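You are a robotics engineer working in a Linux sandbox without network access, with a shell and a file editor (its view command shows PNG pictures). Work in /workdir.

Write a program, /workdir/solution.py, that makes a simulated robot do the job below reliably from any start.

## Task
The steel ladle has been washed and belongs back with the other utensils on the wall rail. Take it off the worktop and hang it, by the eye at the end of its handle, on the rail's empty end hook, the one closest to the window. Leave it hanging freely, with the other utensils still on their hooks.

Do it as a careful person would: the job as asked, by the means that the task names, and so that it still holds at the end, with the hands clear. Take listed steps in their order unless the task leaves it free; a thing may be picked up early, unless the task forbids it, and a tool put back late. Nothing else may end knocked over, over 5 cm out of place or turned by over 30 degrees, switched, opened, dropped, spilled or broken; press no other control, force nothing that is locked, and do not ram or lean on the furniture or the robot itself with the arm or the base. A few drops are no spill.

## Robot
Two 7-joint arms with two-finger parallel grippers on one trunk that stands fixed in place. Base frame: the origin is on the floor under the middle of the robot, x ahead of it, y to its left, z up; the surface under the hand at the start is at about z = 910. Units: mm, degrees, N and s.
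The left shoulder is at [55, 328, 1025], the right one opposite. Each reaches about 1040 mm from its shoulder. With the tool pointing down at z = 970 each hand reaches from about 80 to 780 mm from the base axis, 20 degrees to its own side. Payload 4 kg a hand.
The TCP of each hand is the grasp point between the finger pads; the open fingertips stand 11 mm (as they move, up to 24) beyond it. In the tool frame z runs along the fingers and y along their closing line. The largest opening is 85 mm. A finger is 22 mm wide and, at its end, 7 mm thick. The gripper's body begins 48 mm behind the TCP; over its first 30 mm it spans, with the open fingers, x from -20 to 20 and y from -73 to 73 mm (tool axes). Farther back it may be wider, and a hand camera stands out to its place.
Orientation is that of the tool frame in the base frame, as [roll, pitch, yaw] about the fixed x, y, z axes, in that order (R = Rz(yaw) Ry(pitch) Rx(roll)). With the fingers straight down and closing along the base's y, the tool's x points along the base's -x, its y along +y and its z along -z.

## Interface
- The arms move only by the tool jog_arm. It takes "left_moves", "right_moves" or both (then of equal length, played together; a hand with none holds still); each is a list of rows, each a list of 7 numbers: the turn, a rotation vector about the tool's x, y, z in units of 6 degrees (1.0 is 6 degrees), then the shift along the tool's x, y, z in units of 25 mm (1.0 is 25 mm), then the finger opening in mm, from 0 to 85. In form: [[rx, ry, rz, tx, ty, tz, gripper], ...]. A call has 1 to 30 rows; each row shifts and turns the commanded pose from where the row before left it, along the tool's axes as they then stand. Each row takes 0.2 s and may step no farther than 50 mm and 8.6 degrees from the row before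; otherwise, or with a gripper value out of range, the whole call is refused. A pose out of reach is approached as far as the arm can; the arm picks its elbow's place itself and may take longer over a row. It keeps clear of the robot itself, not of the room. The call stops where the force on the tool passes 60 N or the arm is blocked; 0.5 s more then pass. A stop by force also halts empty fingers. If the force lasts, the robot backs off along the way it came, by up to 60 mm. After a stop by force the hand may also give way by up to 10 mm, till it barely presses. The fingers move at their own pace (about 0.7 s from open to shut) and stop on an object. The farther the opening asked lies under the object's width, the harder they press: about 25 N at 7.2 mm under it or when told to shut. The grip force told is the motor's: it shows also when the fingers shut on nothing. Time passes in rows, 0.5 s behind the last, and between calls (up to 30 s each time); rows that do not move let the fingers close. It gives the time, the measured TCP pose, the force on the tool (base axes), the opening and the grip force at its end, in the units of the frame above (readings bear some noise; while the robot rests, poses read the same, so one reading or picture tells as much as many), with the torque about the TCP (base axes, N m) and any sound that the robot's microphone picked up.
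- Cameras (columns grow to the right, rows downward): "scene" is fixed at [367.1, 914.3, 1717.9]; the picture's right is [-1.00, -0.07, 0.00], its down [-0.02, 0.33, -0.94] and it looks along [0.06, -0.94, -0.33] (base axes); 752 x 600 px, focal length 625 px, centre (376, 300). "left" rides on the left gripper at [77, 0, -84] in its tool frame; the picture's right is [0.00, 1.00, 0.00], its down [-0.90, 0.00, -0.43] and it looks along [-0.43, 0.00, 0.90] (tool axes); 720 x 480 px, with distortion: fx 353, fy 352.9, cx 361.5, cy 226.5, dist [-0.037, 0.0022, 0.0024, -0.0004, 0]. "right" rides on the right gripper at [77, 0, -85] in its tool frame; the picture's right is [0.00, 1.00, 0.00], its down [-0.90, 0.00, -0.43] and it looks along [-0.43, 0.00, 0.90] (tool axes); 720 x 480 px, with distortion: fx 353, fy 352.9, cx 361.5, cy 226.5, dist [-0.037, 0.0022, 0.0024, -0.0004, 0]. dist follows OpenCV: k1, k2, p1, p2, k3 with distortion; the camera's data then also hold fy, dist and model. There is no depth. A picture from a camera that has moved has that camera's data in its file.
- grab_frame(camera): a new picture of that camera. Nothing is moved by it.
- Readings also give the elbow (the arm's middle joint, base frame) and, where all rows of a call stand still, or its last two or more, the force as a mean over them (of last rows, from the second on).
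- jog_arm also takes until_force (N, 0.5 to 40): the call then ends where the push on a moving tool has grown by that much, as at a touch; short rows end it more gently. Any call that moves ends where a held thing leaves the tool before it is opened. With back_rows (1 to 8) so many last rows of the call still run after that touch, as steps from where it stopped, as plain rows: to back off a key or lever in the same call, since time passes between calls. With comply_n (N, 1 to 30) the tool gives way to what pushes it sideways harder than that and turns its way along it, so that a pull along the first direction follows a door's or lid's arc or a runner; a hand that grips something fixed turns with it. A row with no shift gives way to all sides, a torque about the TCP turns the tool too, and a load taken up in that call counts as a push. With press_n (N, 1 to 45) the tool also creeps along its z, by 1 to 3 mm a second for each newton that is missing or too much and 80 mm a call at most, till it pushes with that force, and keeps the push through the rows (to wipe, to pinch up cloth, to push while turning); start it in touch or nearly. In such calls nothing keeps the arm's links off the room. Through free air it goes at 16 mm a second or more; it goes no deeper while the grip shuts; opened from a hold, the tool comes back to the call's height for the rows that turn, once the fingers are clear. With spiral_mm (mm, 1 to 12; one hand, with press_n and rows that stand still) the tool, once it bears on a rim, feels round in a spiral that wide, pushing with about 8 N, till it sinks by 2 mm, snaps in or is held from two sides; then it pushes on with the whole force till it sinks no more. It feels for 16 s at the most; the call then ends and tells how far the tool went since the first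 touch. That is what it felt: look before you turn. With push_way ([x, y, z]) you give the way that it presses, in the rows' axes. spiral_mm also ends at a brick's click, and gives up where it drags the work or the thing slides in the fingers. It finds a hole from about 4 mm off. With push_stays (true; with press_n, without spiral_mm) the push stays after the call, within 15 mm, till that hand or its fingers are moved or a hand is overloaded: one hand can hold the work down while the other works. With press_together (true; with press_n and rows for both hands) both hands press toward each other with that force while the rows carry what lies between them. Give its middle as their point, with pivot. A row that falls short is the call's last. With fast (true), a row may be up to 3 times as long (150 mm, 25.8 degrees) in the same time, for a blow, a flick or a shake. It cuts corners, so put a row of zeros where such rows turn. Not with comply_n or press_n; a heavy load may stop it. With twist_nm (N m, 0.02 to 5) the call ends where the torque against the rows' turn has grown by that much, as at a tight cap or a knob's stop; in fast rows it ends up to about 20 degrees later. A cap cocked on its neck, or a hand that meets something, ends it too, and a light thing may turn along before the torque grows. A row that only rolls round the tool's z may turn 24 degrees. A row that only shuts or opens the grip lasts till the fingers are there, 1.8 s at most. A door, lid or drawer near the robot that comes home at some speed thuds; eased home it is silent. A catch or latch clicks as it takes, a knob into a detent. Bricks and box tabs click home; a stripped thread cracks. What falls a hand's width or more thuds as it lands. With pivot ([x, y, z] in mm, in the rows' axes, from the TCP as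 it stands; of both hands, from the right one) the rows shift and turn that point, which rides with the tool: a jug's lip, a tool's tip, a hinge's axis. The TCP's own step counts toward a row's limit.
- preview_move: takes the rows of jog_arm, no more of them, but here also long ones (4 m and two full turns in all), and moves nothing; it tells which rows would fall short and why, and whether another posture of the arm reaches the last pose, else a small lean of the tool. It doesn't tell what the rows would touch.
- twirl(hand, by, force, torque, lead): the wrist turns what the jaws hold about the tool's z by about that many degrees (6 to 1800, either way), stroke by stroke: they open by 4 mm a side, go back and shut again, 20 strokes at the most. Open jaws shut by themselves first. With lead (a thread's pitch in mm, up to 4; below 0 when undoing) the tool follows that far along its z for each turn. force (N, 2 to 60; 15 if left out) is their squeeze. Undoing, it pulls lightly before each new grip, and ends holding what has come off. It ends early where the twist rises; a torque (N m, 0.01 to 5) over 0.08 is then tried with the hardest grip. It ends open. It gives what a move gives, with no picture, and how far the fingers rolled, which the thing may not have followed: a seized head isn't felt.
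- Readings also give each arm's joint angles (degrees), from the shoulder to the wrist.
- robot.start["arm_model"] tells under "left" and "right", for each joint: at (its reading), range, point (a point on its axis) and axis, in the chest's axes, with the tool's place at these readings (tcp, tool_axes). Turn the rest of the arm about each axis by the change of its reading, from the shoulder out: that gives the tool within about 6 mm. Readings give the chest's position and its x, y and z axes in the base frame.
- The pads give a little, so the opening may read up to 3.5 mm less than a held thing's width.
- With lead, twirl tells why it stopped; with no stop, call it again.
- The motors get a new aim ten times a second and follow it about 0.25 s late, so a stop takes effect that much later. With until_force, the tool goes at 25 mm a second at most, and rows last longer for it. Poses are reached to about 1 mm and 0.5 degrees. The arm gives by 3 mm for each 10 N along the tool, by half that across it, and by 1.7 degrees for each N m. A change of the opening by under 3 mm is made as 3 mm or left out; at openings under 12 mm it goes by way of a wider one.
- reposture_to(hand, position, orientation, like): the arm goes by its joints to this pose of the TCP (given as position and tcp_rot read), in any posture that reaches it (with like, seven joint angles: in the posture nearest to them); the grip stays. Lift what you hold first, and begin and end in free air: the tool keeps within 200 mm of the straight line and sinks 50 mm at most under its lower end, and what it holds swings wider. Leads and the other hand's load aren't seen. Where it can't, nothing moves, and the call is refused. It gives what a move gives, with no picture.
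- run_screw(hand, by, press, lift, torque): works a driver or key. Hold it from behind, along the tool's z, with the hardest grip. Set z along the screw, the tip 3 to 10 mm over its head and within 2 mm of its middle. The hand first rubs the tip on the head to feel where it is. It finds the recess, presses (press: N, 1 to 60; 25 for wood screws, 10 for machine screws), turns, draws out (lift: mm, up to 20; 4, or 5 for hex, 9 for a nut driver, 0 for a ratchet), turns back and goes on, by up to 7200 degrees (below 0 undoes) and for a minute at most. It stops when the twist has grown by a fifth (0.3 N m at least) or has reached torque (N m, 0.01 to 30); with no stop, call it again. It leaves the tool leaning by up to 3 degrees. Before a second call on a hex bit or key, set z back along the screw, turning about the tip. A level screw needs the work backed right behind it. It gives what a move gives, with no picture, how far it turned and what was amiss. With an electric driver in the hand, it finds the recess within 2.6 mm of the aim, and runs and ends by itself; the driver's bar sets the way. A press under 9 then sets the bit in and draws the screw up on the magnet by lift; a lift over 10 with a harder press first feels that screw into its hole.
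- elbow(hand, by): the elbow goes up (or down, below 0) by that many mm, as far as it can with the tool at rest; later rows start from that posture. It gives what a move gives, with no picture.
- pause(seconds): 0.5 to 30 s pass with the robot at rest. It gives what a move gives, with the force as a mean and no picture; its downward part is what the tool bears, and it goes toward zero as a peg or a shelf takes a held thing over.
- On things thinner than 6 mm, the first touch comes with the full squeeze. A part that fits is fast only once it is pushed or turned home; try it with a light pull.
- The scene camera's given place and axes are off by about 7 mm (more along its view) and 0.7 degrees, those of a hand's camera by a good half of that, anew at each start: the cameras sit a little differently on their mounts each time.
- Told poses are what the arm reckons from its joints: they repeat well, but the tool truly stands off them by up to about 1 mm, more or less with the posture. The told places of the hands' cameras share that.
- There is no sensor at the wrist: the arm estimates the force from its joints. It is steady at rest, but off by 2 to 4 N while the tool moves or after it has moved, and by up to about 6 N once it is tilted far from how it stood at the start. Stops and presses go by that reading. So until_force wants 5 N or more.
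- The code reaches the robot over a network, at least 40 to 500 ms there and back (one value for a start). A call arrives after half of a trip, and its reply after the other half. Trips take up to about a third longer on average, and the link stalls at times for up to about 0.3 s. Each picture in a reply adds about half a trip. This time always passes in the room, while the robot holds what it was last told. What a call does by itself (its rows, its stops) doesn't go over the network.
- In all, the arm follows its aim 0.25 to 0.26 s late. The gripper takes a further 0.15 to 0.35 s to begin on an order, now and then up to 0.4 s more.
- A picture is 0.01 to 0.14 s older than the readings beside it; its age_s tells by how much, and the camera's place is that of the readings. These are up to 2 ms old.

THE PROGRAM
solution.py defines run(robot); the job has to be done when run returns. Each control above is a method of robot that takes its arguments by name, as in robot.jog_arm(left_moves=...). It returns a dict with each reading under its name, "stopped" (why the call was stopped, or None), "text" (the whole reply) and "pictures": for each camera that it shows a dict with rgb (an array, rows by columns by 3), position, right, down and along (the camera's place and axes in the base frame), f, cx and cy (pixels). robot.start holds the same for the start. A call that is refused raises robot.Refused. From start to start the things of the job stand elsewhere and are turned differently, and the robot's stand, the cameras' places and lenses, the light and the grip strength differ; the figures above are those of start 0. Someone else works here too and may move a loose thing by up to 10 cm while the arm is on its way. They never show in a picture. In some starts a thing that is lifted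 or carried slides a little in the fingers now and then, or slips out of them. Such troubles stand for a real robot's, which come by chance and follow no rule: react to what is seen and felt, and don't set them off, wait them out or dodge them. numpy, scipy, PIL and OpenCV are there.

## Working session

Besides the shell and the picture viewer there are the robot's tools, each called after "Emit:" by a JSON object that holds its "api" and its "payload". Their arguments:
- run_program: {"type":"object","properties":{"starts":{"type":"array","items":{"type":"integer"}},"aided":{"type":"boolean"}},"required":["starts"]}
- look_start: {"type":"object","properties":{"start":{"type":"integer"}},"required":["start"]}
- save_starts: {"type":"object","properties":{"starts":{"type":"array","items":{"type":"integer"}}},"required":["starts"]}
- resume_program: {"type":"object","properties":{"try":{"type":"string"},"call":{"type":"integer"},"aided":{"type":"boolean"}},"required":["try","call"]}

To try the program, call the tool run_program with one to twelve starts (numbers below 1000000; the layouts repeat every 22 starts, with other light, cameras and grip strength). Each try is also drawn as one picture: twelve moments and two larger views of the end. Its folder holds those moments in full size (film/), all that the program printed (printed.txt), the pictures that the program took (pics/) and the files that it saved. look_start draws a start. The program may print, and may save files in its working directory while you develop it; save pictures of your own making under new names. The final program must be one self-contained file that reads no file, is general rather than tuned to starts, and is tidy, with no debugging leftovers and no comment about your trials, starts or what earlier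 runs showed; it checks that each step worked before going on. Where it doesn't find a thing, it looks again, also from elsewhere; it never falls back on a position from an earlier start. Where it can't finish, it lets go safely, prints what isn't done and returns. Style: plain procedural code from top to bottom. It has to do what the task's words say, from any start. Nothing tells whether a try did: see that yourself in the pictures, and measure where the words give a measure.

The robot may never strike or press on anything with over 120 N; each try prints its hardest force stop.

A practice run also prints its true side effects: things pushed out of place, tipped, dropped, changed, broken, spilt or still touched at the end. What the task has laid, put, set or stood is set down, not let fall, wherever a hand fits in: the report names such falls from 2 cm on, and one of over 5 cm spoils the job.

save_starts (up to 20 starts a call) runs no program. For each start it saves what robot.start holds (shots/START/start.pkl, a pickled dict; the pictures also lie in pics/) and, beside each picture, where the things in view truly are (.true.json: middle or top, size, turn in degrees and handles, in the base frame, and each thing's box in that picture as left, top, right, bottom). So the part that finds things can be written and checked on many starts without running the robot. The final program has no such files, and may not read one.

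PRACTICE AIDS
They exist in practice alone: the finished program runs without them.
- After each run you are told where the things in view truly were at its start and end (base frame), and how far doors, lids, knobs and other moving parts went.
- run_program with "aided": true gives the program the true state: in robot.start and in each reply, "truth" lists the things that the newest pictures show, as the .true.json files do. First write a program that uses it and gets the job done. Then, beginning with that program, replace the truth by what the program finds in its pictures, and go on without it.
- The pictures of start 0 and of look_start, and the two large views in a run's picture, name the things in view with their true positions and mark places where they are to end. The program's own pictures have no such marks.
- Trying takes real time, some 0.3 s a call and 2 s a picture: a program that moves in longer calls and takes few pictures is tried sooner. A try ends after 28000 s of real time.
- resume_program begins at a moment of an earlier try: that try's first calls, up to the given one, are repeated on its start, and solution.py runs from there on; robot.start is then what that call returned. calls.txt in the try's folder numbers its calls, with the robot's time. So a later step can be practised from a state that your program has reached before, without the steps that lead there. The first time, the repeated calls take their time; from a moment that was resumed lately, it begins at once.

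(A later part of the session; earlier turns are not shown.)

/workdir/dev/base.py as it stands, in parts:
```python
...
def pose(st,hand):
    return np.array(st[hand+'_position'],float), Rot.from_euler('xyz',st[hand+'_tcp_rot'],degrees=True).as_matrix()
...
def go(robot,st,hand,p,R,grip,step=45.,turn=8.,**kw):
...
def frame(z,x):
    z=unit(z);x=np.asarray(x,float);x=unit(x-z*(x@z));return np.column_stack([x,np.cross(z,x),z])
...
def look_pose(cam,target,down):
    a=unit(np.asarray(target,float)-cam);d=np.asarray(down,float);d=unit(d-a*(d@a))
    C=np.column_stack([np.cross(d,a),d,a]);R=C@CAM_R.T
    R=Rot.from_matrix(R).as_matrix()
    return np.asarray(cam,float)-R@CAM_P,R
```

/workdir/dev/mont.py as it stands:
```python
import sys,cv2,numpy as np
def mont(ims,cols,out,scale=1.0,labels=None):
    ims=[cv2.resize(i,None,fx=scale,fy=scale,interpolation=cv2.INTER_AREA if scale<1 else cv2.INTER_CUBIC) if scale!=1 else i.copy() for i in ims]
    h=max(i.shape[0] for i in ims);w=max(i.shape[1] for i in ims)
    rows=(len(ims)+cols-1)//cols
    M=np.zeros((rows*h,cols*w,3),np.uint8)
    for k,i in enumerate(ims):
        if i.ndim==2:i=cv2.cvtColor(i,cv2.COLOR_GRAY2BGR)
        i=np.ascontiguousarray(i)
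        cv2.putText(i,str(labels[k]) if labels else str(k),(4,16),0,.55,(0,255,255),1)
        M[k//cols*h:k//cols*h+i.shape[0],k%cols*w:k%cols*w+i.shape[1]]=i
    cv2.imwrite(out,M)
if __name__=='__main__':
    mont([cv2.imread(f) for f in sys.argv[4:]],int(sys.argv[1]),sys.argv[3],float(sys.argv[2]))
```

View /workdir/pics/a.png

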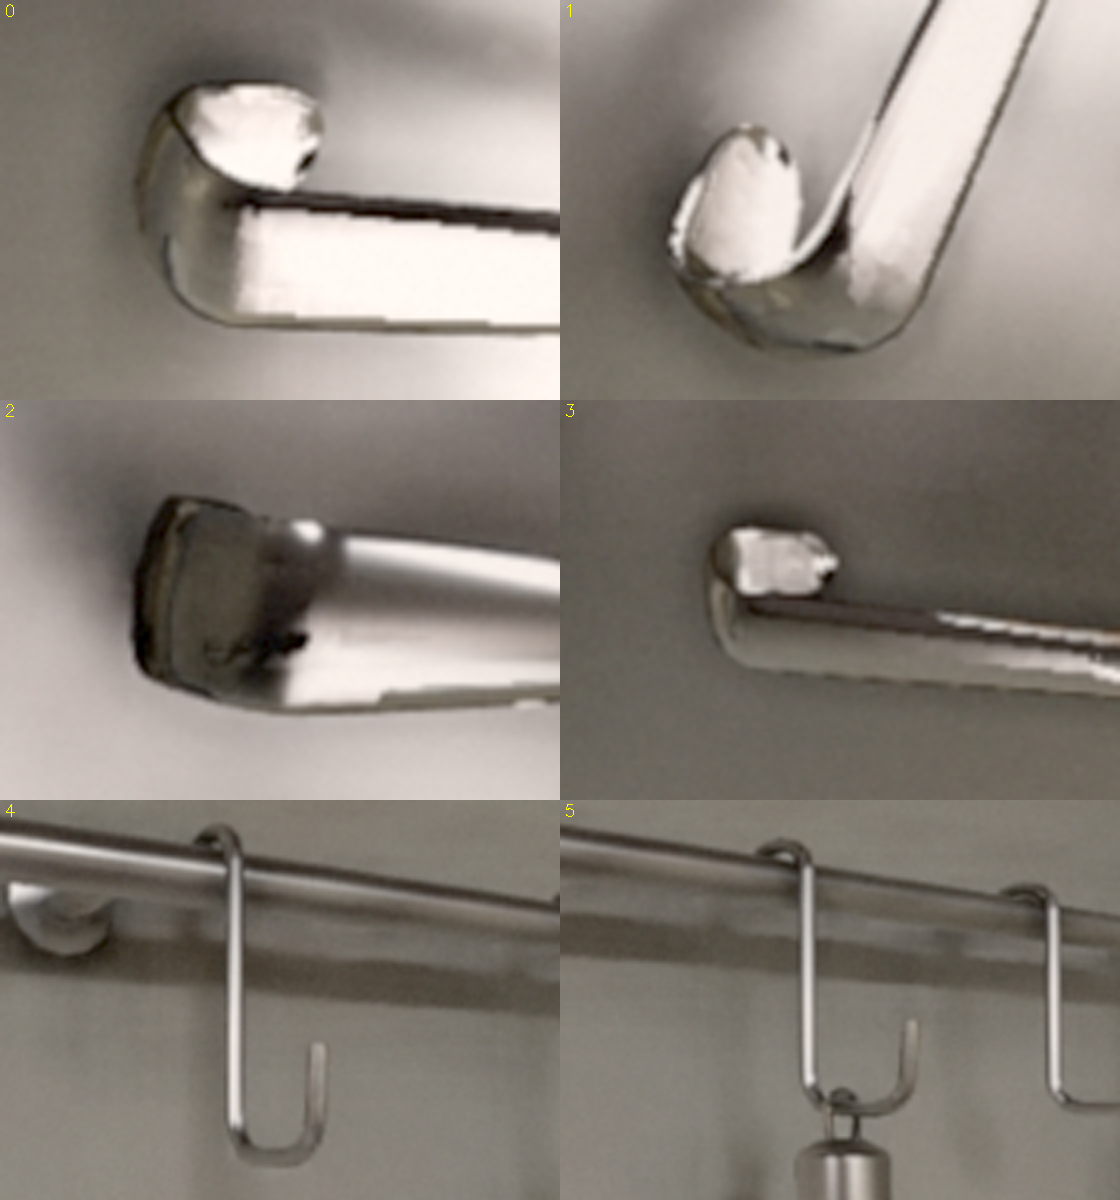

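```bash
cd /workdir; cat >> dev/base.py <<'EOF'

def rotm(axis,a):
    x,y,z=axis;K=np.array([[0,-z,y],[z,0,-x],[-y,x,0]])
    return np.eye(3)+np.sin(a)*K+(1-np.cos(a))*K@K
def arm_of(start,hand):
    m=start['arm_model'][hand];c=np.array(start['chest position'])
    ax=np.array(m['axis']);ax/=np.linalg.norm(ax,axis=1)[:,None]
    return dict(at=np.array(m['at']),range=np.array(m['range']),point=np.array(m['point'])+c,axis=ax,tcp=np.array(m['tcp'])+c,R=Rot.from_matrix(np.array(m['tool_axes']).T).as_matrix())
def fk(arm,q):
    R=np.eye(3);t=np.zeros(3);P=[];A=[]
    for p,a,d in zip(arm['point'],arm['axis'],np.radians(q-arm['at'])):
        P.append(R@p+t);A.append(R@a)
        R=R@rotm(a,d);t=P[-1]-R@p
    return R@arm['tcp']+t,R@arm['R'],np.array(P),np.array(A)
def ik(arm,q,p,R,iters=60,centre=0.05):
    q=np.array(q,float);lo,hi=arm['range'].T;mid=(lo+hi)/2;half=(hi-lo)/2
    for i in range(iters):
        pp,RR,P,A=fk(arm,q)
        e=np.r_[(p-pp)/300,Rot.from_matrix(R@RR.T).as_rotvec()]
        J=np.vstack([np.cross(A,pp-P).T/300,A.T])
        Ji=J.T@np.linalg.inv(J@J.T+1e-3*np.eye(6))
        g=-((q-mid)/half)**7*(centre if i<iters-8 else 0)*4
        dq=Ji@e+(np.eye(7)-Ji@J)@g
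        dq*=min(1,0.4/(np.abs(dq).max()+1e-9))
        q=np.clip(q+np.degrees(dq),lo,hi)
    pp,RR,P,A=fk(arm,q)
    err=np.linalg.norm(p-pp)+300*Rot.from_matrix(R@RR.T).magnitude()
    return q,err,min((q-lo).min(),(hi-q).min())
def iks(arm,p,R,n=20,seed=0):
    rng=np.random.default_rng(seed);out=[]
    for i in range(n):
        q,e,m=ik(arm,rng.uniform(*arm['range'].T)*.9,p,R)
        if e<2: out.append((m,q,fk(arm,q)[2][3]))
    out.sort(key=lambda a:-a[0]);return out
def euler(R): return [float(x) for x in Rot.from_matrix(R).as_euler('xyz',degrees=True)]
EOF
cat > dev/k1.py <<'EOF'
import sys;sys.path.insert(0,'dev')
from base import *
np.set_printoptions(suppress=True,precision=0,linewidth=150)
for i in range(21):
    s=pickle.load(open(f'shots/{i}/start.pkl','rb'));print(i,np.array(s['left_joint angles']),np.array(s['right_joint angles']),np.array(s['right_elbow']))
s=pickle.load(open('shots/3/start.pkl','rb'))
A={h:arm_of(s,h) for h in('left','right')}
print(fk(A['right'],np.array([155.6,-19.4,132.7,83.3,138.2,61.0,-114.3]))[0])
def show(h,p,R):
    print(h,np.array(p))
    for m,q,e in iks(A[h],np.array(p,float),R)[:5]:print('   ',round(m),q,e)
show('right',[892,-480,1500],frame([1,0,0],[0,0,1]))
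show('right',[600,-430,1500],frame([1,0,0],[0,0,1]))
show('right',[550,0,1230],frame([1,1,0],[0,0,1]))
show('left',[550,0,1100],frame([1,-1,0],[0,0,1]))
show('left',[550,0,1100],frame([1,-1,0],[0,0,-1]))
EOF
python3 dev/k1.py
```

```text
0 [-107.  -15.  -83.   90.  -15.   92. -157.] [-110.  -22.  -76.   90.  -22.   95. -148.] [ 105. -173. 1413.]
1 [-107.  -15.  -83.   90.  -15.   92. -157.] [-110.  -22.  -76.   90.  -22.   95. -148.] [ 105. -173. 1413.]
2 [-107.  -15.  -83.   90.  -15.   92. -157.] [-110.  -22.  -76.   90.  -21.   95. -148.] [ 106. -173. 1413.]
3 [-107.  -15.  -83.   90.  -14.   92. -157.] [-110.  -22.  -76.   90.  -22.   95. -148.] [ 105. -173. 1413.]
4 [-107.  -15.  -83.   90.  -15.   92. -157.] [-110.  -22.  -76.   90.  -22.   95. -148.] [ 105. -173. 1413.]
5 [-107.  -15.  -83.   90.  -15.   92. -157.] [-110.  -22.  -76.   90.  -22.   95. -148.] [ 105. -173. 1413.]
6 [-107.  -15.  -83.   90.  -15.   92. -157.] [-110.  -22.  -76.   90.  -22.   95. -148.] [ 105. -173. 1413.]
7 [-107.  -15.  -83.   90.  -15.   92. -157.] [-110.  -22.  -76.   90.  -22.   95. -148.] [ 105. -173. 1413.]
8 [-107.  -15.  -83.   90.  -15.   92. -157.] [-110.  -22.  -76.   90.  -22.   95. -148.] [ 106. -173. 1413.]
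9 [-106.  -15.  -83.   90.  -14.   92. -157.] [-110.  -22.  -76.   90.  -22.   95. -148.] [ 105. -173. 1413.]
10 [-107.  -15.  -83.   90.  -15.   92. -157.] [-110.  -22.  -76.   90.  -22.   95. -148.] [ 106. -173. 1413.]
11 [-107.  -15.  -83.   90.  -15.   92. -157.] [-110.  -22.  -76.   90.  -22.   95. -148.] [ 105. -173. 1413.]
12 [-108.  -18.  -80.   90.  -17.   93. -153.] [114. -39.  62.  93.  35. 105. 132.] [ 176. -565. 1354.]
13 [-107.  -15.  -83.   90.  -14.   92. -157.] [-110.  -22.  -76.   90.  -21.   95. -148.] [ 105. -173. 1413.]
14 [-107.  -15.  -83.   90.  -15.   92. -157.] [-110.  -22.  -76.   90.  -22.   95. -148.] [ 106. -172. 1412.]
15 [-107.  -15.  -83.   90.  -15.   92. -157.] [-110.  -22.  -76.   90.  -22.   95. -148.] [ 106. -173. 1413.]
16 [-107.  -15.  -83.   90.  -15.   92. -157.] [-110.  -22.  -76.   90.  -22.   95. -148.] [ 105. -173. 1413.]
17 [-107.  -15.  -83.   90.  -15.   92. -157.] [-110.  -22.  -76.   90.  -22.   95. -148.] [ 105. -173. 1413.]
18 [-107.  -15.  -83.   90.  -15.   92. -157.] [-110.  -22.  -76.   90.  -22.   95. -148.] [ 106. -173. 1413.]
19 [-107.  -15.  -83.   90.  -15.   92. -157.] [-110.  -22.  -76.   90.  -22.   95. -148.] [ 105. -173. 1413.]
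20 [-107.  -15.  -83.   90.  -15.   92. -157.] [-110.  -22.  -76.   90.  -22.   95. -148.] [ 105. -173. 1413.]
[ 716. -386. 1522.]
right [ 892 -480 1500]
    22 [149. -46. 105.  24.  52.  34.   4.] [ 325. -472. 1320.]
    22 [  -1.   49.  103.   24.   54.  -51. -149.] [ 382. -350. 1295.]
    22 [ -3.  43.  69.  24. -96.  44.  36.] [ 353. -353. 1326.]
    22 [ -3.  43.  66.  24. -93.  44.  36.] [ 350. -355. 1329.]
    21 [153. -55.  51.  23. 111.  47.   0.] [ 371. -477. 1268.]
right [ 600 -430 1500]
    59 [-103.  -16.  -53.   86.   89.  -49. -108.] [  80. -208. 1427.]
    59 [-96. -14. -51.  86. -88.  45.  72.] [  64. -223. 1432.]
    58 [ -14.   -8.    8.   87.  116.  -24. -117.] [   2. -321. 1442.]
    57 [ -9.  -8.  12.  88. -62.  23.  62.] [  -1. -326. 1441.]
    57 [ -11.   -8.   10.   87.  117.  -24. -118.] [   0. -324. 1441.]
right [ 550    0 1230]
    23 [-99. -44. -80. 122.  43. -83. -73.] [  93.  -37. 1326.]
    22 [ -34.   56. -104.  123.  151.   46. -101.] [ 339. -531. 1268.]
    22 [ -98.  -42.  -82.  123. -137.   82.  109.] [  90.  -46. 1334.]
    22 [-29.  18. -62. 123.  20. -39.  -0.] [ 163. -396. 1428.]
    22 [-24.  15. -55. 123.  23. -41.  -5.] [ 153. -381. 1432.]
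left [ 550    0 1100]
    12 [-111.  -55. -100.  133.   27.  -98.  -60.] [ 173.    0. 1261.]
    12 [-113.  -50. -107.  133. -152.   95.  127.] [ 175.   26. 1293.]
    12 [-117.  -44. -115.  133.   30.  -92.  -45.] [ 179.   60. 1325.]
    12 [ -20.   97. -112.  133.  -18.  -70.  112.] [449. 486. 983.]
    12 [-10.  36. -44. 133.  17. -64.  18.] [ 299.  381. 1368.]
left [ 550    0 1100]
    12 [ -26.   64.  -82.  133.   -1.  -60. -116.] [ 393.  505. 1214.]
    12 [ -22.   91. -106.  133.  -16.  -67.  -76.] [ 444.  503. 1026.]
    11 [   7.   29.  -19.  134. -158.   69.    2.] [ 263.  310. 1393.]
    11 [   7.   29.  -19.  134. -158.   69.    2.] [ 263.  309. 1393.]
    10 [  30.   27.   11.  135. -155.   75.  -12.] [ 231.  236. 1398.]
```

```bash
cd /workdir; cat >> dev/base.py <<'EOF'
def repost(robot,st,hand,p,R,near=True,minm=8):
    arm=arm_of(robot.start,hand);q0=np.array(st[hand+'_joint angles'])
    c=[(m,q,e) for m,q,e in iks(arm,np.array(p,float),R,12) if m>minm and e[2]>1200]
    q,e,m=ik(arm,q0,np.array(p,float),R)
    if e<2 and m>minm:c.append((m,q,None))
    if not c: print('no ik',np.round(p));return st,False
    c.sort(key=lambda a:np.abs(a[1]-q0).sum()-3*a[0])
    try:
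        st=robot.reposture_to(hand=hand,position=[float(x) for x in p],orientation=euler(R),like=[float(x) for x in c[0][1]])
    except robot.Refused as ex:
        print('refused',ex);return st,False
    p2,R2=pose(st,hand)
    print('rp',hand,np.round(p),'err',np.round(p2-p,1),round(np.degrees(Rot.from_matrix(R2.T@R).magnitude()),1),st['stopped'],st[hand+'_joint angles'],np.round(c[0][1]),st['clock'])
    return st,True
EOF
cat > dev/e2.py <<'EOF'
def run(robot):
    st=robot.start
    tr={t['name']:t for t in st['truth']}
    L=tr['ladle'];c=np.array(L['centre']);a=np.radians(L['yaw']);u=np.array([np.cos(a),np.sin(a),0]);v=np.array([-u[1],u[0],0]);z=np.array([0,0,1.])
    end=c-u*145;end[2]=920
    pics=[]
    def shot(hand,cam,target,down,rp=True):
        nonlocal st
        p,R=look_pose(np.array(cam,float),target,down)
        if rp: st,ok=repost(robot,st,hand,p,R)
        else: st=go(robot,st,hand,p,R,85);ok=True
        if ok:
            r=robot.grab_frame(camera=hand);P=r['pictures'][hand];P['hand']=hand;P['tcp']=pose(r,hand);pics.append(P)
    H=np.array(tr['left utensil rail hook']['top'])
    shot('right',H+[-400,0,30],H,[0,0,-1])
    for d in ([-250,0,0],[-170,0,0],[-150,70,0],[-130,110,-10],[-150,-70,0],[-130,-110,-10],[-150,0,70],[-160,60,80],[-200,0,-70],[-300,0,0]):
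        shot('right',H+d,H+[0,0,-10],[0,0,-1],False)
    print(robot.preview_move(right_moves=[[0,0,0,0,0,4,85],[0,0,0,0,0,20,85]]))
    X=np.array([1.,0,0])
    for cam,t,d in [(c+[0,0,300],c,X),(c+[0,0,300],c,-X),(c+[0,0,300],c,u),(c+[0,0,300],c,-u),(c+[-120,0,200],c,X),(c+[120,0,260],c,-X),
                    (c+u*120+[0,0,200],c+u*120,X),(c+u*40+[0,0,200],c+u*120,X),(c+u*200+[0,0,200],c+u*120,X),
                    (end+[0,0,170],end,X),(end+[-90,0,150],end,X),(end+[-90,0,150],end,-X),(end+[110,0,130],end,X),(end+[130,0,100],end,X),(end+[-130,0,100],end,-X),(end-u*100+[0,0,150],end,X)]:
        shot('left',cam,t,d)
    pickle.dump(pics,open('pics.pkl','wb'))
EOF
cat dev/base.py dev/e2.py > solution.py
```

```text
(no output)
```

Emit:
{"api": "run_program", "payload": {"starts": [16], "aided": true}}

```text
start 16: the program crashed; ended at 14 s after 2 calls; force stops 0; side effects: none; picture: runs/004_start16/film.png
truly, at the start (base frame, mm): ladle middle [405.0, 9.0, 954.0], turned -95.0 degrees; left utensil rail hook top [842.0, -430.0, 1555.0], turned -90.0 degrees; dishwasher tablet middle [580.0, -191.0, 917.0], turned 90.0 degrees; greasy plate middle [650.0, 300.0, 920.0], turned 90.0 degrees; dishwasher tablet middle [580.0, -71.0, 917.0], turned 140.0 degrees
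truly, at the end (base frame, mm): ladle middle [405.0, 9.0, 954.0], turned -95.0 degrees; left utensil rail hook top [842.0, -430.0, 1555.0], turned -90.0 degrees; whisk middle [843.0, -537.0, 1412.0], turned 92.0 degrees; greasy plate middle [650.0, 300.0, 920.0], turned 90.0 degrees; slotted spoon middle [842.0, -730.0, 1397.0], turned 173.0 degrees
rp right [ 549. -430. 1544.] err [-0.4 -0.2  0.2] 0.3 None [-94.9, -19.6, -43.2, 102.1, -127.8, 54.9, 102.7] [ -97.  -21.  -44.  102. -128.   56.  101.] 13.6
Traceback (most recent call last):
  File "solution.py", line 96, in run
    shot('right',H+[-400,0,30],H,[0,0,-1])
    ~~~~^^^^^^^^^^^^^^^^^^^^^^^^^^^^^^^^^^
  File "solution.py", line 94, in shot
    r=robot.grab_frame(camera=hand);P=r['pictures'][hand];P['hand']=hand;P['tcp']=pose(r,hand);pics.append(P)
                                                                                  ~~~~^^^^^^^^
  File "solution.py", line 7, in pose
    return np.array(st[hand+'_position'],float), Rot.from_euler('xyz',st[hand+'_tcp_rot'],degrees=True).as_matrix()
                    ~~^^^^^^^^^^^^^^^^^^
KeyError: 'right_position'
```

```bash
cd /workdir; sed -i "s/P\['tcp'\]=pose(r,hand)/P['tcp']=pose(st,hand)/" dev/e2.py; cat dev/base.py dev/e2.py > solution.py
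```

```text
(no output)
```

Emit:
{"api": "run_program", "payload": {"starts": [16], "aided": true}}

```text
start 16: the program ran to its end; ended at 92 s after 38 calls; force stops 0; side effects: none; picture: runs/005_start16/film.png
truly, at the start (base frame, mm): ladle middle [405.0, 9.0, 954.0], turned -95.0 degrees; left utensil rail hook top [842.0, -430.0, 1555.0], turned -90.0 degrees; dishwasher tablet middle [580.0, -191.0, 917.0], turned 90.0 degrees; greasy plate middle [650.0, 300.0, 920.0], turned 90.0 degrees; dishwasher tablet middle [580.0, -71.0, 917.0], turned 140.0 degrees
truly, at the end (base frame, mm): ladle middle [380.0, 40.0, 946.0], turned -104.0 degrees; left utensil rail hook top [842.0, -430.0, 1555.0], turned -90.0 degrees; whisk middle [843.0, -537.0, 1412.0], turned 92.0 degrees; greasy plate middle [650.0, 300.0, 920.0], turned 90.0 degrees; dishwasher tablet middle [580.0, -71.0, 917.0], turned 140.0 degrees; top kitchen sink unit drawer middle [466.0, -48.0, 786.0], slid to 0.0 (shut 0.0, open 475.0); dishwasher tablet middle [580.0, -131.0, 917.0], turned 115.0 degrees; slotted spoon middle [842.0, -730.0, 1397.0], turned 173.0 degrees; dishwasher tablet middle [580.0, -191.0, 917.0], turned 90.0 degrees; second kitchen sink unit drawer middle [466.0, -48.0, 641.0], slid to 0.0 (shut 0.0, open 475.0)
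truly, parts that move: top kitchen sink unit drawer slides from 0 (shut) to 475 (open) mm: 0 at the start, 0 to 0 on the way, 0 at the end; second kitchen sink unit drawer slides from 0 (shut) to 475 (open) mm: 0 at the start, 0 to 0 on the way, 0 at the end
60.9] [0.0, -6.8, 6.1] 85.1 41.3
{'stopped': None, 'text': 'right hand would fall short: row 2 (row 2: joint 1 at its end (1 is at the shoulder); short by 364.0 mm and 0.0 degrees; no clear posture reaches the last pose from here)', 'right hand would fall short': 'row 2 (row 2: joint 1 at its end (1 is at the shoulder); short by 364.0 mm and 0.0 degrees; no clear posture reaches the last pose from here)', 'truth': [{'name': 'ladle', 'centre': [405.0, 9.0, 954.0], 'size': [309.0, 82.0, 87.0], 'yaw': -95.0, 'tilt': 0, 'foot_top_z': [910.0, 997.0], 'handles': [[411.0, 65.0, 927.0]]}, {'name': 'left utensil rail hook', 'top': [842.0, -430.0, 1555.0], 'size': [8.0, 15.0], 'yaw': -90.0}, {'name': 'whisk', 'centre': [843.0, -537.0, 1412.0], 'size': [289.0, 56.0, 53.0], 'yaw': 92.0, 'tilt': 94, 'foot_top_z': [1266.0, 1559.0], 'handles': [[845.0, -530.0, 1493.0]]}, {'name': 'greasy plate', 'centre': [650.0, 300.0, 920.0], 'size': [200.0, 197.0, 20.0], 'yaw': 90.0, 'tilt': 0, 'foot_top_z': [910.0, 930.0]}, {'name': 'slotted spoon', 'centre': [842.0, -730.0, 1397.0], 'size': [324.0, 66.0, 23.0], 'yaw': 173.0, 'tilt': 92, 'foot_top_z': [1235.0, 1560.0], 'handles': [[843.0, -730.0, 1501.0]]}], 'pictures': {}}
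no ik [ 438.    9. 1145.]
refused it found no way there; nothing moved
no ik [ 402.  -24. 1145.]
rp left [ 408.   42. 1145.] err [ 0.  -0.3 -0.2] 0.4 None [-111.0, -21.0, -108.7, 81.0, -45.4, 93.7, 94.0] [-112.  -21. -111.   81.  -45.   94.   94.] 56.5
rp left [ 370.    9. 1077.] err [-0.3 -0.2 -0.3] 0.2 None [-98.0, -22.5, -125.8, 81.1, -15.5, 80.7, 151.4] [-101.  -21. -130.   81.  -13.   80.  149.] 61.0
rp left [ 449.    9. 1129.] err [ 0.  -0.4 -0.1] 0.1 None [-114.5, -36.4, -114.4, 55.1, -34.0, 104.3, -14.8] [-115.  -36. -116.   55.  -33.  104.  -15.] 70.9
no ik [ 428. -111. 1045.]
rp left [ 431.  -72. 1051.] err [-0.3  0.4 -0.6] 0.3 None [7.7, 56.9, -72.3, 52.2, 19.2, 94.9, 124.1] [  8.  57. -72.  52.  19.  95. 124.] 80.4
no ik [ 424. -150. 1053.]
rp left [451. 153. 981.] err [-0.4 -1.1 -0.5] 0.3 None [-8.8, 50.8, -61.7, 69.9, 24.4, 99.8, 131.9] [ -9.  51. -62.  70.  25. 100. 132.] 83.7
rp left [412. 153. 993.] err [-0.4 -0.5 -0.1] 0.4 None [-23.0, 30.2, -76.6, 102.2, 35.8, 70.4, 116.7] [-23.  31. -77. 102.  36.  70. 116.] 87.6
no ik [356. 153. 959.]
no ik [482. 153. 945.]
no ik [481. 153. 927.]
no ik [354. 153. 927.]
rp left [454. 192. 978.] err [ 0.7 -0.3 -0. ] 0.1 None [-34.2, 65.2, -82.4, 77.6, 21.3, 90.8, 147.7] [-34.  66. -83.  78.  22.  91. 147.] 91.2
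```

```bash
cd /workdir; cut -c1-200 runs/005_start16/printed.txt | head -12; python3 - <<'EOF'
import pickle,sys,cv2,numpy as np
sys.path.insert(0,'dev')
from mont import mont
P=pickle.load(open('runs/005_start16/pics.pkl','rb'))
mont([p['rgb'][...,::-1] for p in P],4,'pics/a.png',0.55)
EOF
```

```text
rp right [ 549. -430. 1544.] err [ 0.3 -0.4  0.1] 0.3 None [-95.3, -19.6, -43.6, 102.1, -128.0, 55.0, 102.7] [ -97.  -21.  -44.  102. -128.   56.  101.] 13.6
go right [ 700. -430. 1518.] err [-0.3 -0.2 -1. ] 0.5 None [-141.5, -23.2, -97.2, 89.1, -145.7, 49.8, 114.3] [2.0, -4.7, 5.4] 85.1 16.4
go right [ 779. -430. 1516.] err [-0.1 -0.2  0.7] 0.3 None [-154.1, -33.0, -104.3, 75.2, -148.7, 46.2, 105.5] [0.9, -6.4, 4.9] 85.1 18.0
go right [ 789. -405. 1515.] err [-0.3 -0.4  0.1] 0.3 None [-137.6, -46.7, -84.7, 69.4, -163.4, 10.9, 110.5] [1.3, -6.0, 6.0] 85.1 20.3
go right [ 796. -391. 1512.] err [0.4 0.4 0.1] 0.3 None [-139.6, -58.2, -76.5, 57.0, -161.0, -13.3, 99.5] [1.6, -6.2, 6.5] 85.1 22.2
go right [ 789. -455. 1515.] err [-0.5  4.9 -1. ] 3.9 None [-175.2, -49.8, -87.6, 60.2, -163.9, 77.1, 73.1] [0.9, -5.8, 5.6] 85.1 25.4
go right [ 796. -469. 1512.] err [-6.8 19.6  2.4] 19.3 None [-175.2, -49.8, -87.6, 60.2, -163.9, 77.1, 73.1] [0.8, -5.6, 5.6] 85.1 26.9
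go right [ 773. -430. 1544.] err [0.1 0.  0. ] 0.2 None [-165.2, -40.2, -69.3, 44.8, -118.4, 66.9, 38.2] [0.1, -5.2, 3.8] 85.1 29.1
go right [ 758. -399. 1555.] err [-0.4 -0.3 -0.1] 0.3 None [-150.9, -46.2, -49.9, 44.3, -97.4, 59.5, 12.6] [-0.8, -5.9, 1.5] 85.1 31.1
go right [ 756. -430. 1485.] err [-0.   0.4 -0.1] 0.5 None [-158.3, -39.9, -114.9, 85.1, -1.8, -68.6, -48.7] [0.6, -6.7, 6.9] 85.1 39.1
go right [ 650. -430. 1518.] err [ 0.3 -0.3  0.1] 0.3 None [-128.8, -17.1, -87.8, 96.0, 36.4, -50.3, -60.9] [0.0, -6.8, 6.1] 85.1 41.3
{'stopped': None, 'text': 'right hand would fall short: row 2 (row 2: joint 1 at its end (1 is at the shoulder); short by 364.0 mm and 0.0 degrees; no clear posture reaches the last pose from here)', 
```

View /workdir/pics/a.png

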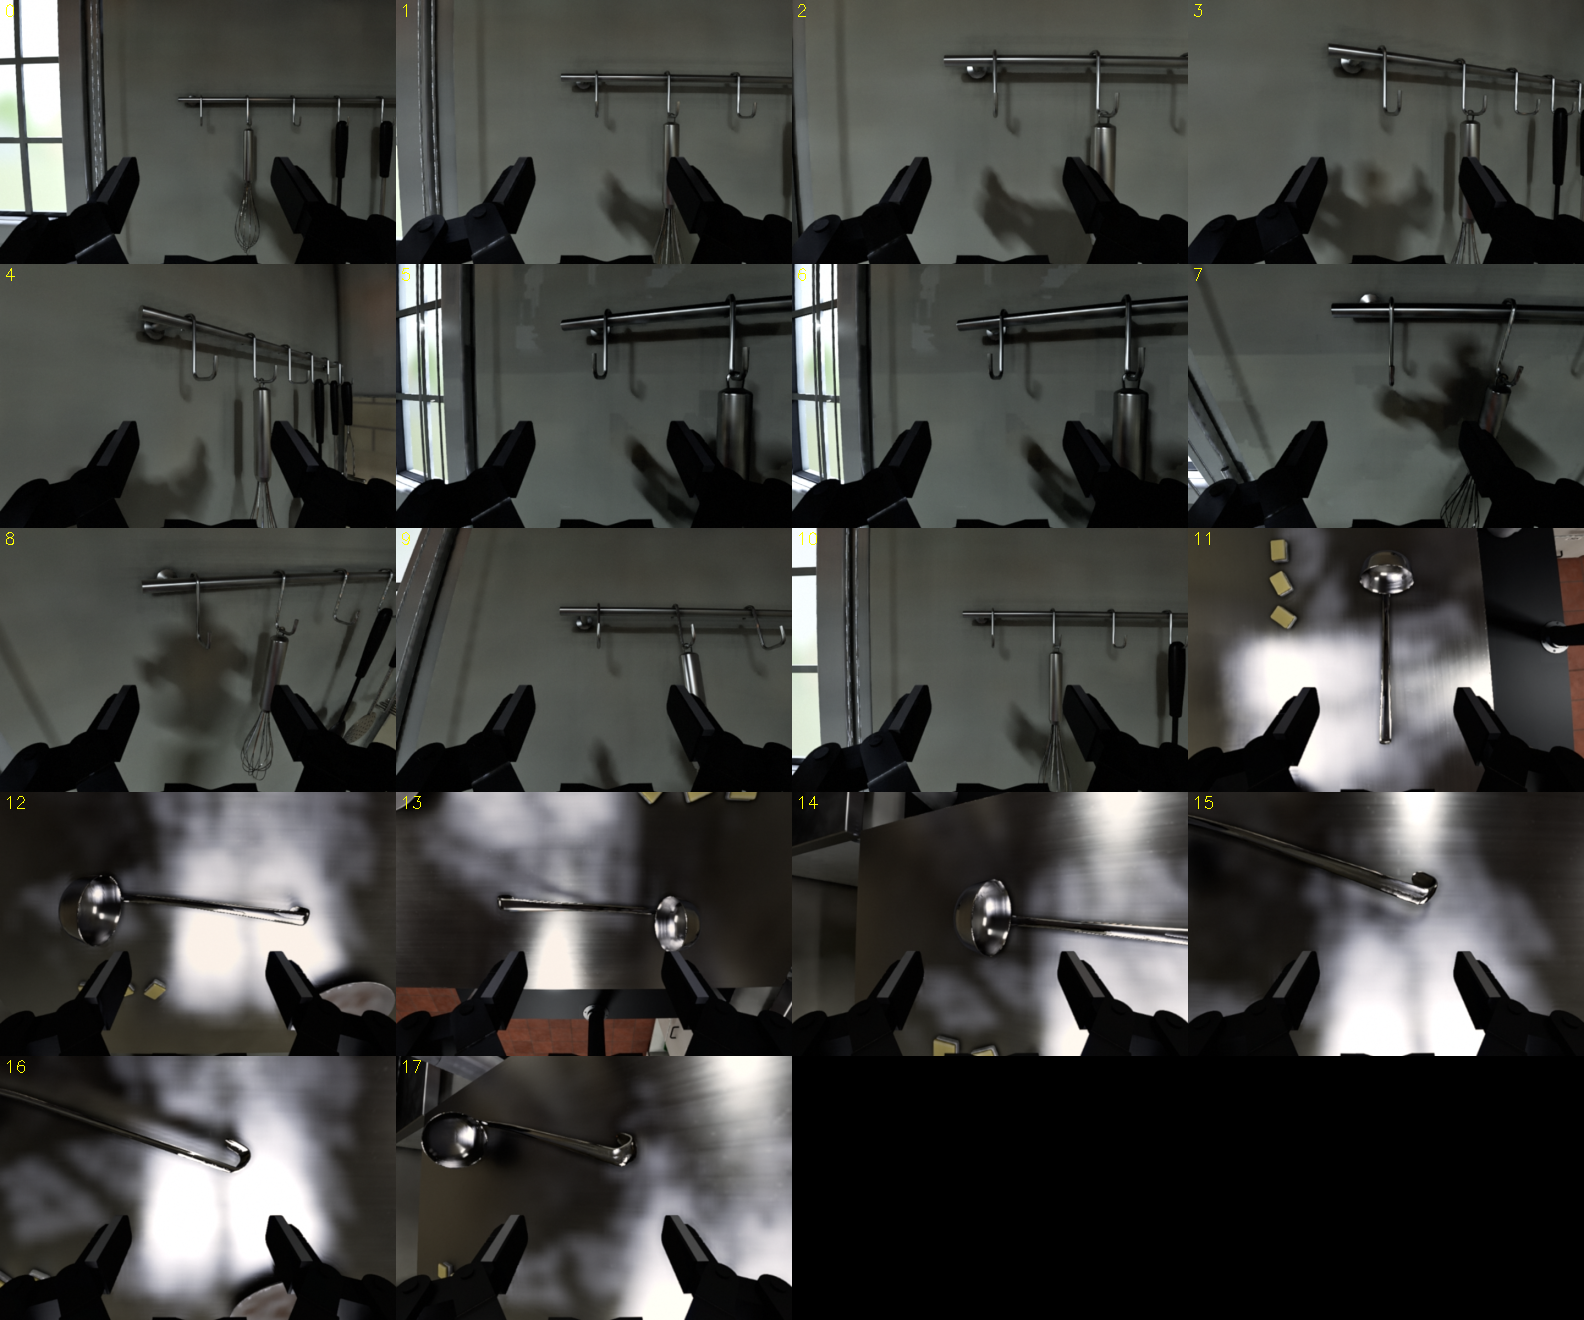

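View /workdir/runs/005_start16/film.png

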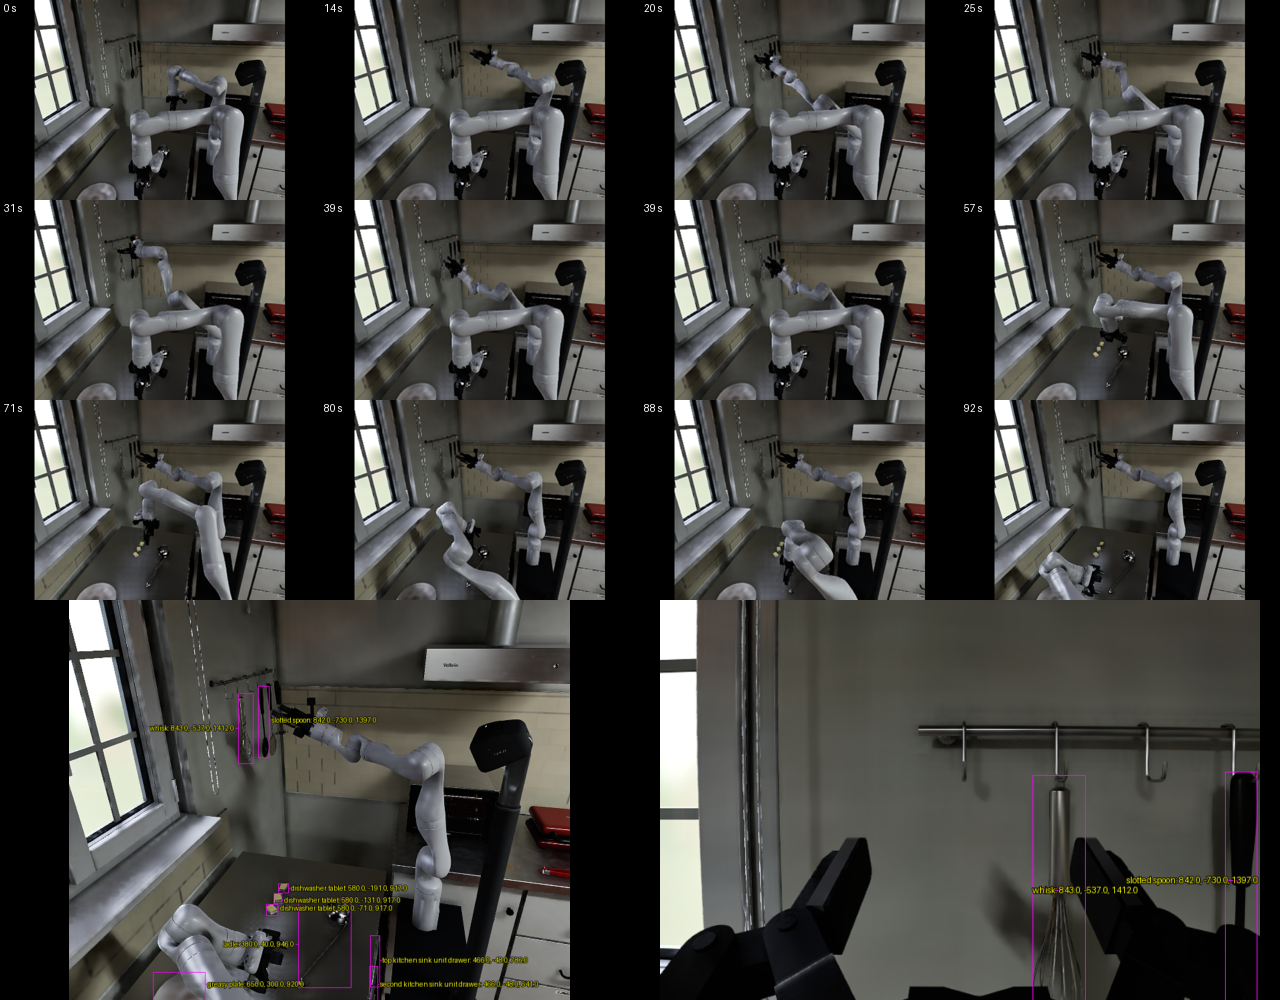

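```bash
cd /workdir; cat >> dev/base.py <<'EOF'
def project(pic,P):
    d=np.asarray(P,float)-pic['position'];z=d@pic['along'];z=np.where(z>1,z,1)
    x=d@pic['right']/z;y=d@pic['down']/z
    k1,k2,p1,p2,k3=pic.get('dist',np.zeros(5));r=np.minimum(x*x+y*y,3)
    s=1+r*(k1+r*(k2+r*k3))
    xd=x*s+2*p1*x*y+p2*(r+2*x*x);yd=y*s+p1*(r+2*y*y)+2*p2*x*y
    return np.stack([pic['f']*xd+pic['cx'],pic.get('fy',pic['f'])*yd+pic['cy']],-1)
def ray(pic,uv):
    K=np.array([[pic['f'],0,pic['cx']],[0,pic.get('fy',pic['f']),pic['cy']],[0,0,1]])
    n=cv2.undistortPoints(np.asarray(uv,float).reshape(-1,1,2),K,np.array(pic.get('dist',np.zeros(5)),float)).reshape(-1,2)
    return n[:,:1]*pic['right']+n[:,1:]*pic['down']+pic['along']
EOF
cat > dev/z2.py <<'EOF'
import sys;sys.path.insert(0,'dev')
from base import *
from mont import mont
P=pickle.load(open('runs/005_start16/pics.pkl','rb'))
H=np.array([842,-430,1555.])
def plane(pic,o,a,b,w,h,s):
    X,Y=np.meshgrid(np.arange(-w,w,1/s),np.arange(-h,h,1/s))
    uv=project(pic,o+X[...,None]*a+Y[...,None]*b).astype(np.float32)
    im=cv2.remap(pic['rgb'][...,::-1].copy(),uv[...,0],uv[...,1],cv2.INTER_CUBIC)
    im=(255*(im/255.)**.6).astype(np.uint8)
    for k in range(-w,w,10): cv2.line(im,(int((k+w)*s),0),(int((k+w)*s),2*h*s),(0,0,255) if k==0 else (90,60,0),1)
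    for k in range(-h,h,10): cv2.line(im,(0,int((k+h)*s)),(2*w*s,int((k+h)*s)),(0,0,255) if k==0 else (90,60,0),1)
    return im
if __name__=='__main__':
    X,Y,Z=np.eye(3)
    ims=[plane(P[i],H+[0,0,20],X,-Z,40,50,5) for i in (3,4,5)]+[plane(P[i],H+[17,0,20],-Y,-Z,40,50,5) for i in (2,7,9)]
    mont(ims,3,'pics/a.png')
EOF
python3 dev/z2.py
```

```text
(no output)
```

View /workdir/pics/a.png

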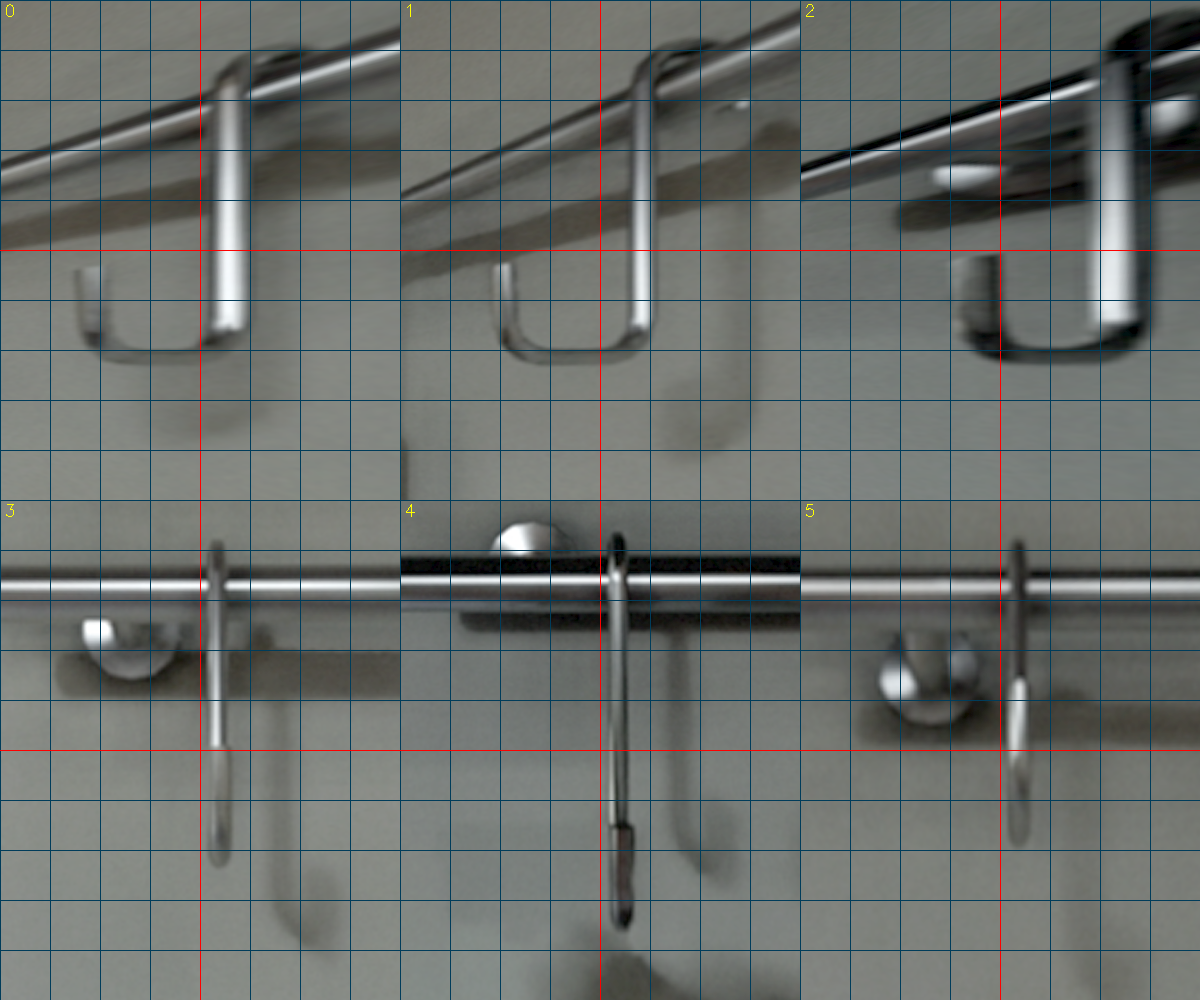

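```bash
cd /workdir; cat > dev/z3.py <<'EOF'
import sys;sys.path.insert(0,'dev')
from base import *
from mont import mont
from z2 import plane,P
c=np.array([405,9,954.]);a=np.radians(-95);u=np.array([np.cos(a),np.sin(a),0]);v=np.array([-u[1],u[0],0]);z=np.array([0,0,1.])
ims=[plane(P[11],c+[0,0,-24],u,-v,170,50,4),plane(P[12],c+[0,0,-4],u,-z,170,50,4),plane(P[13],c+[0,0,-4],u,-z,170,50,4)]
mont(ims,1,'pics/a.png')
EOF
python3 dev/z3.py
```

```text
(no output)
```

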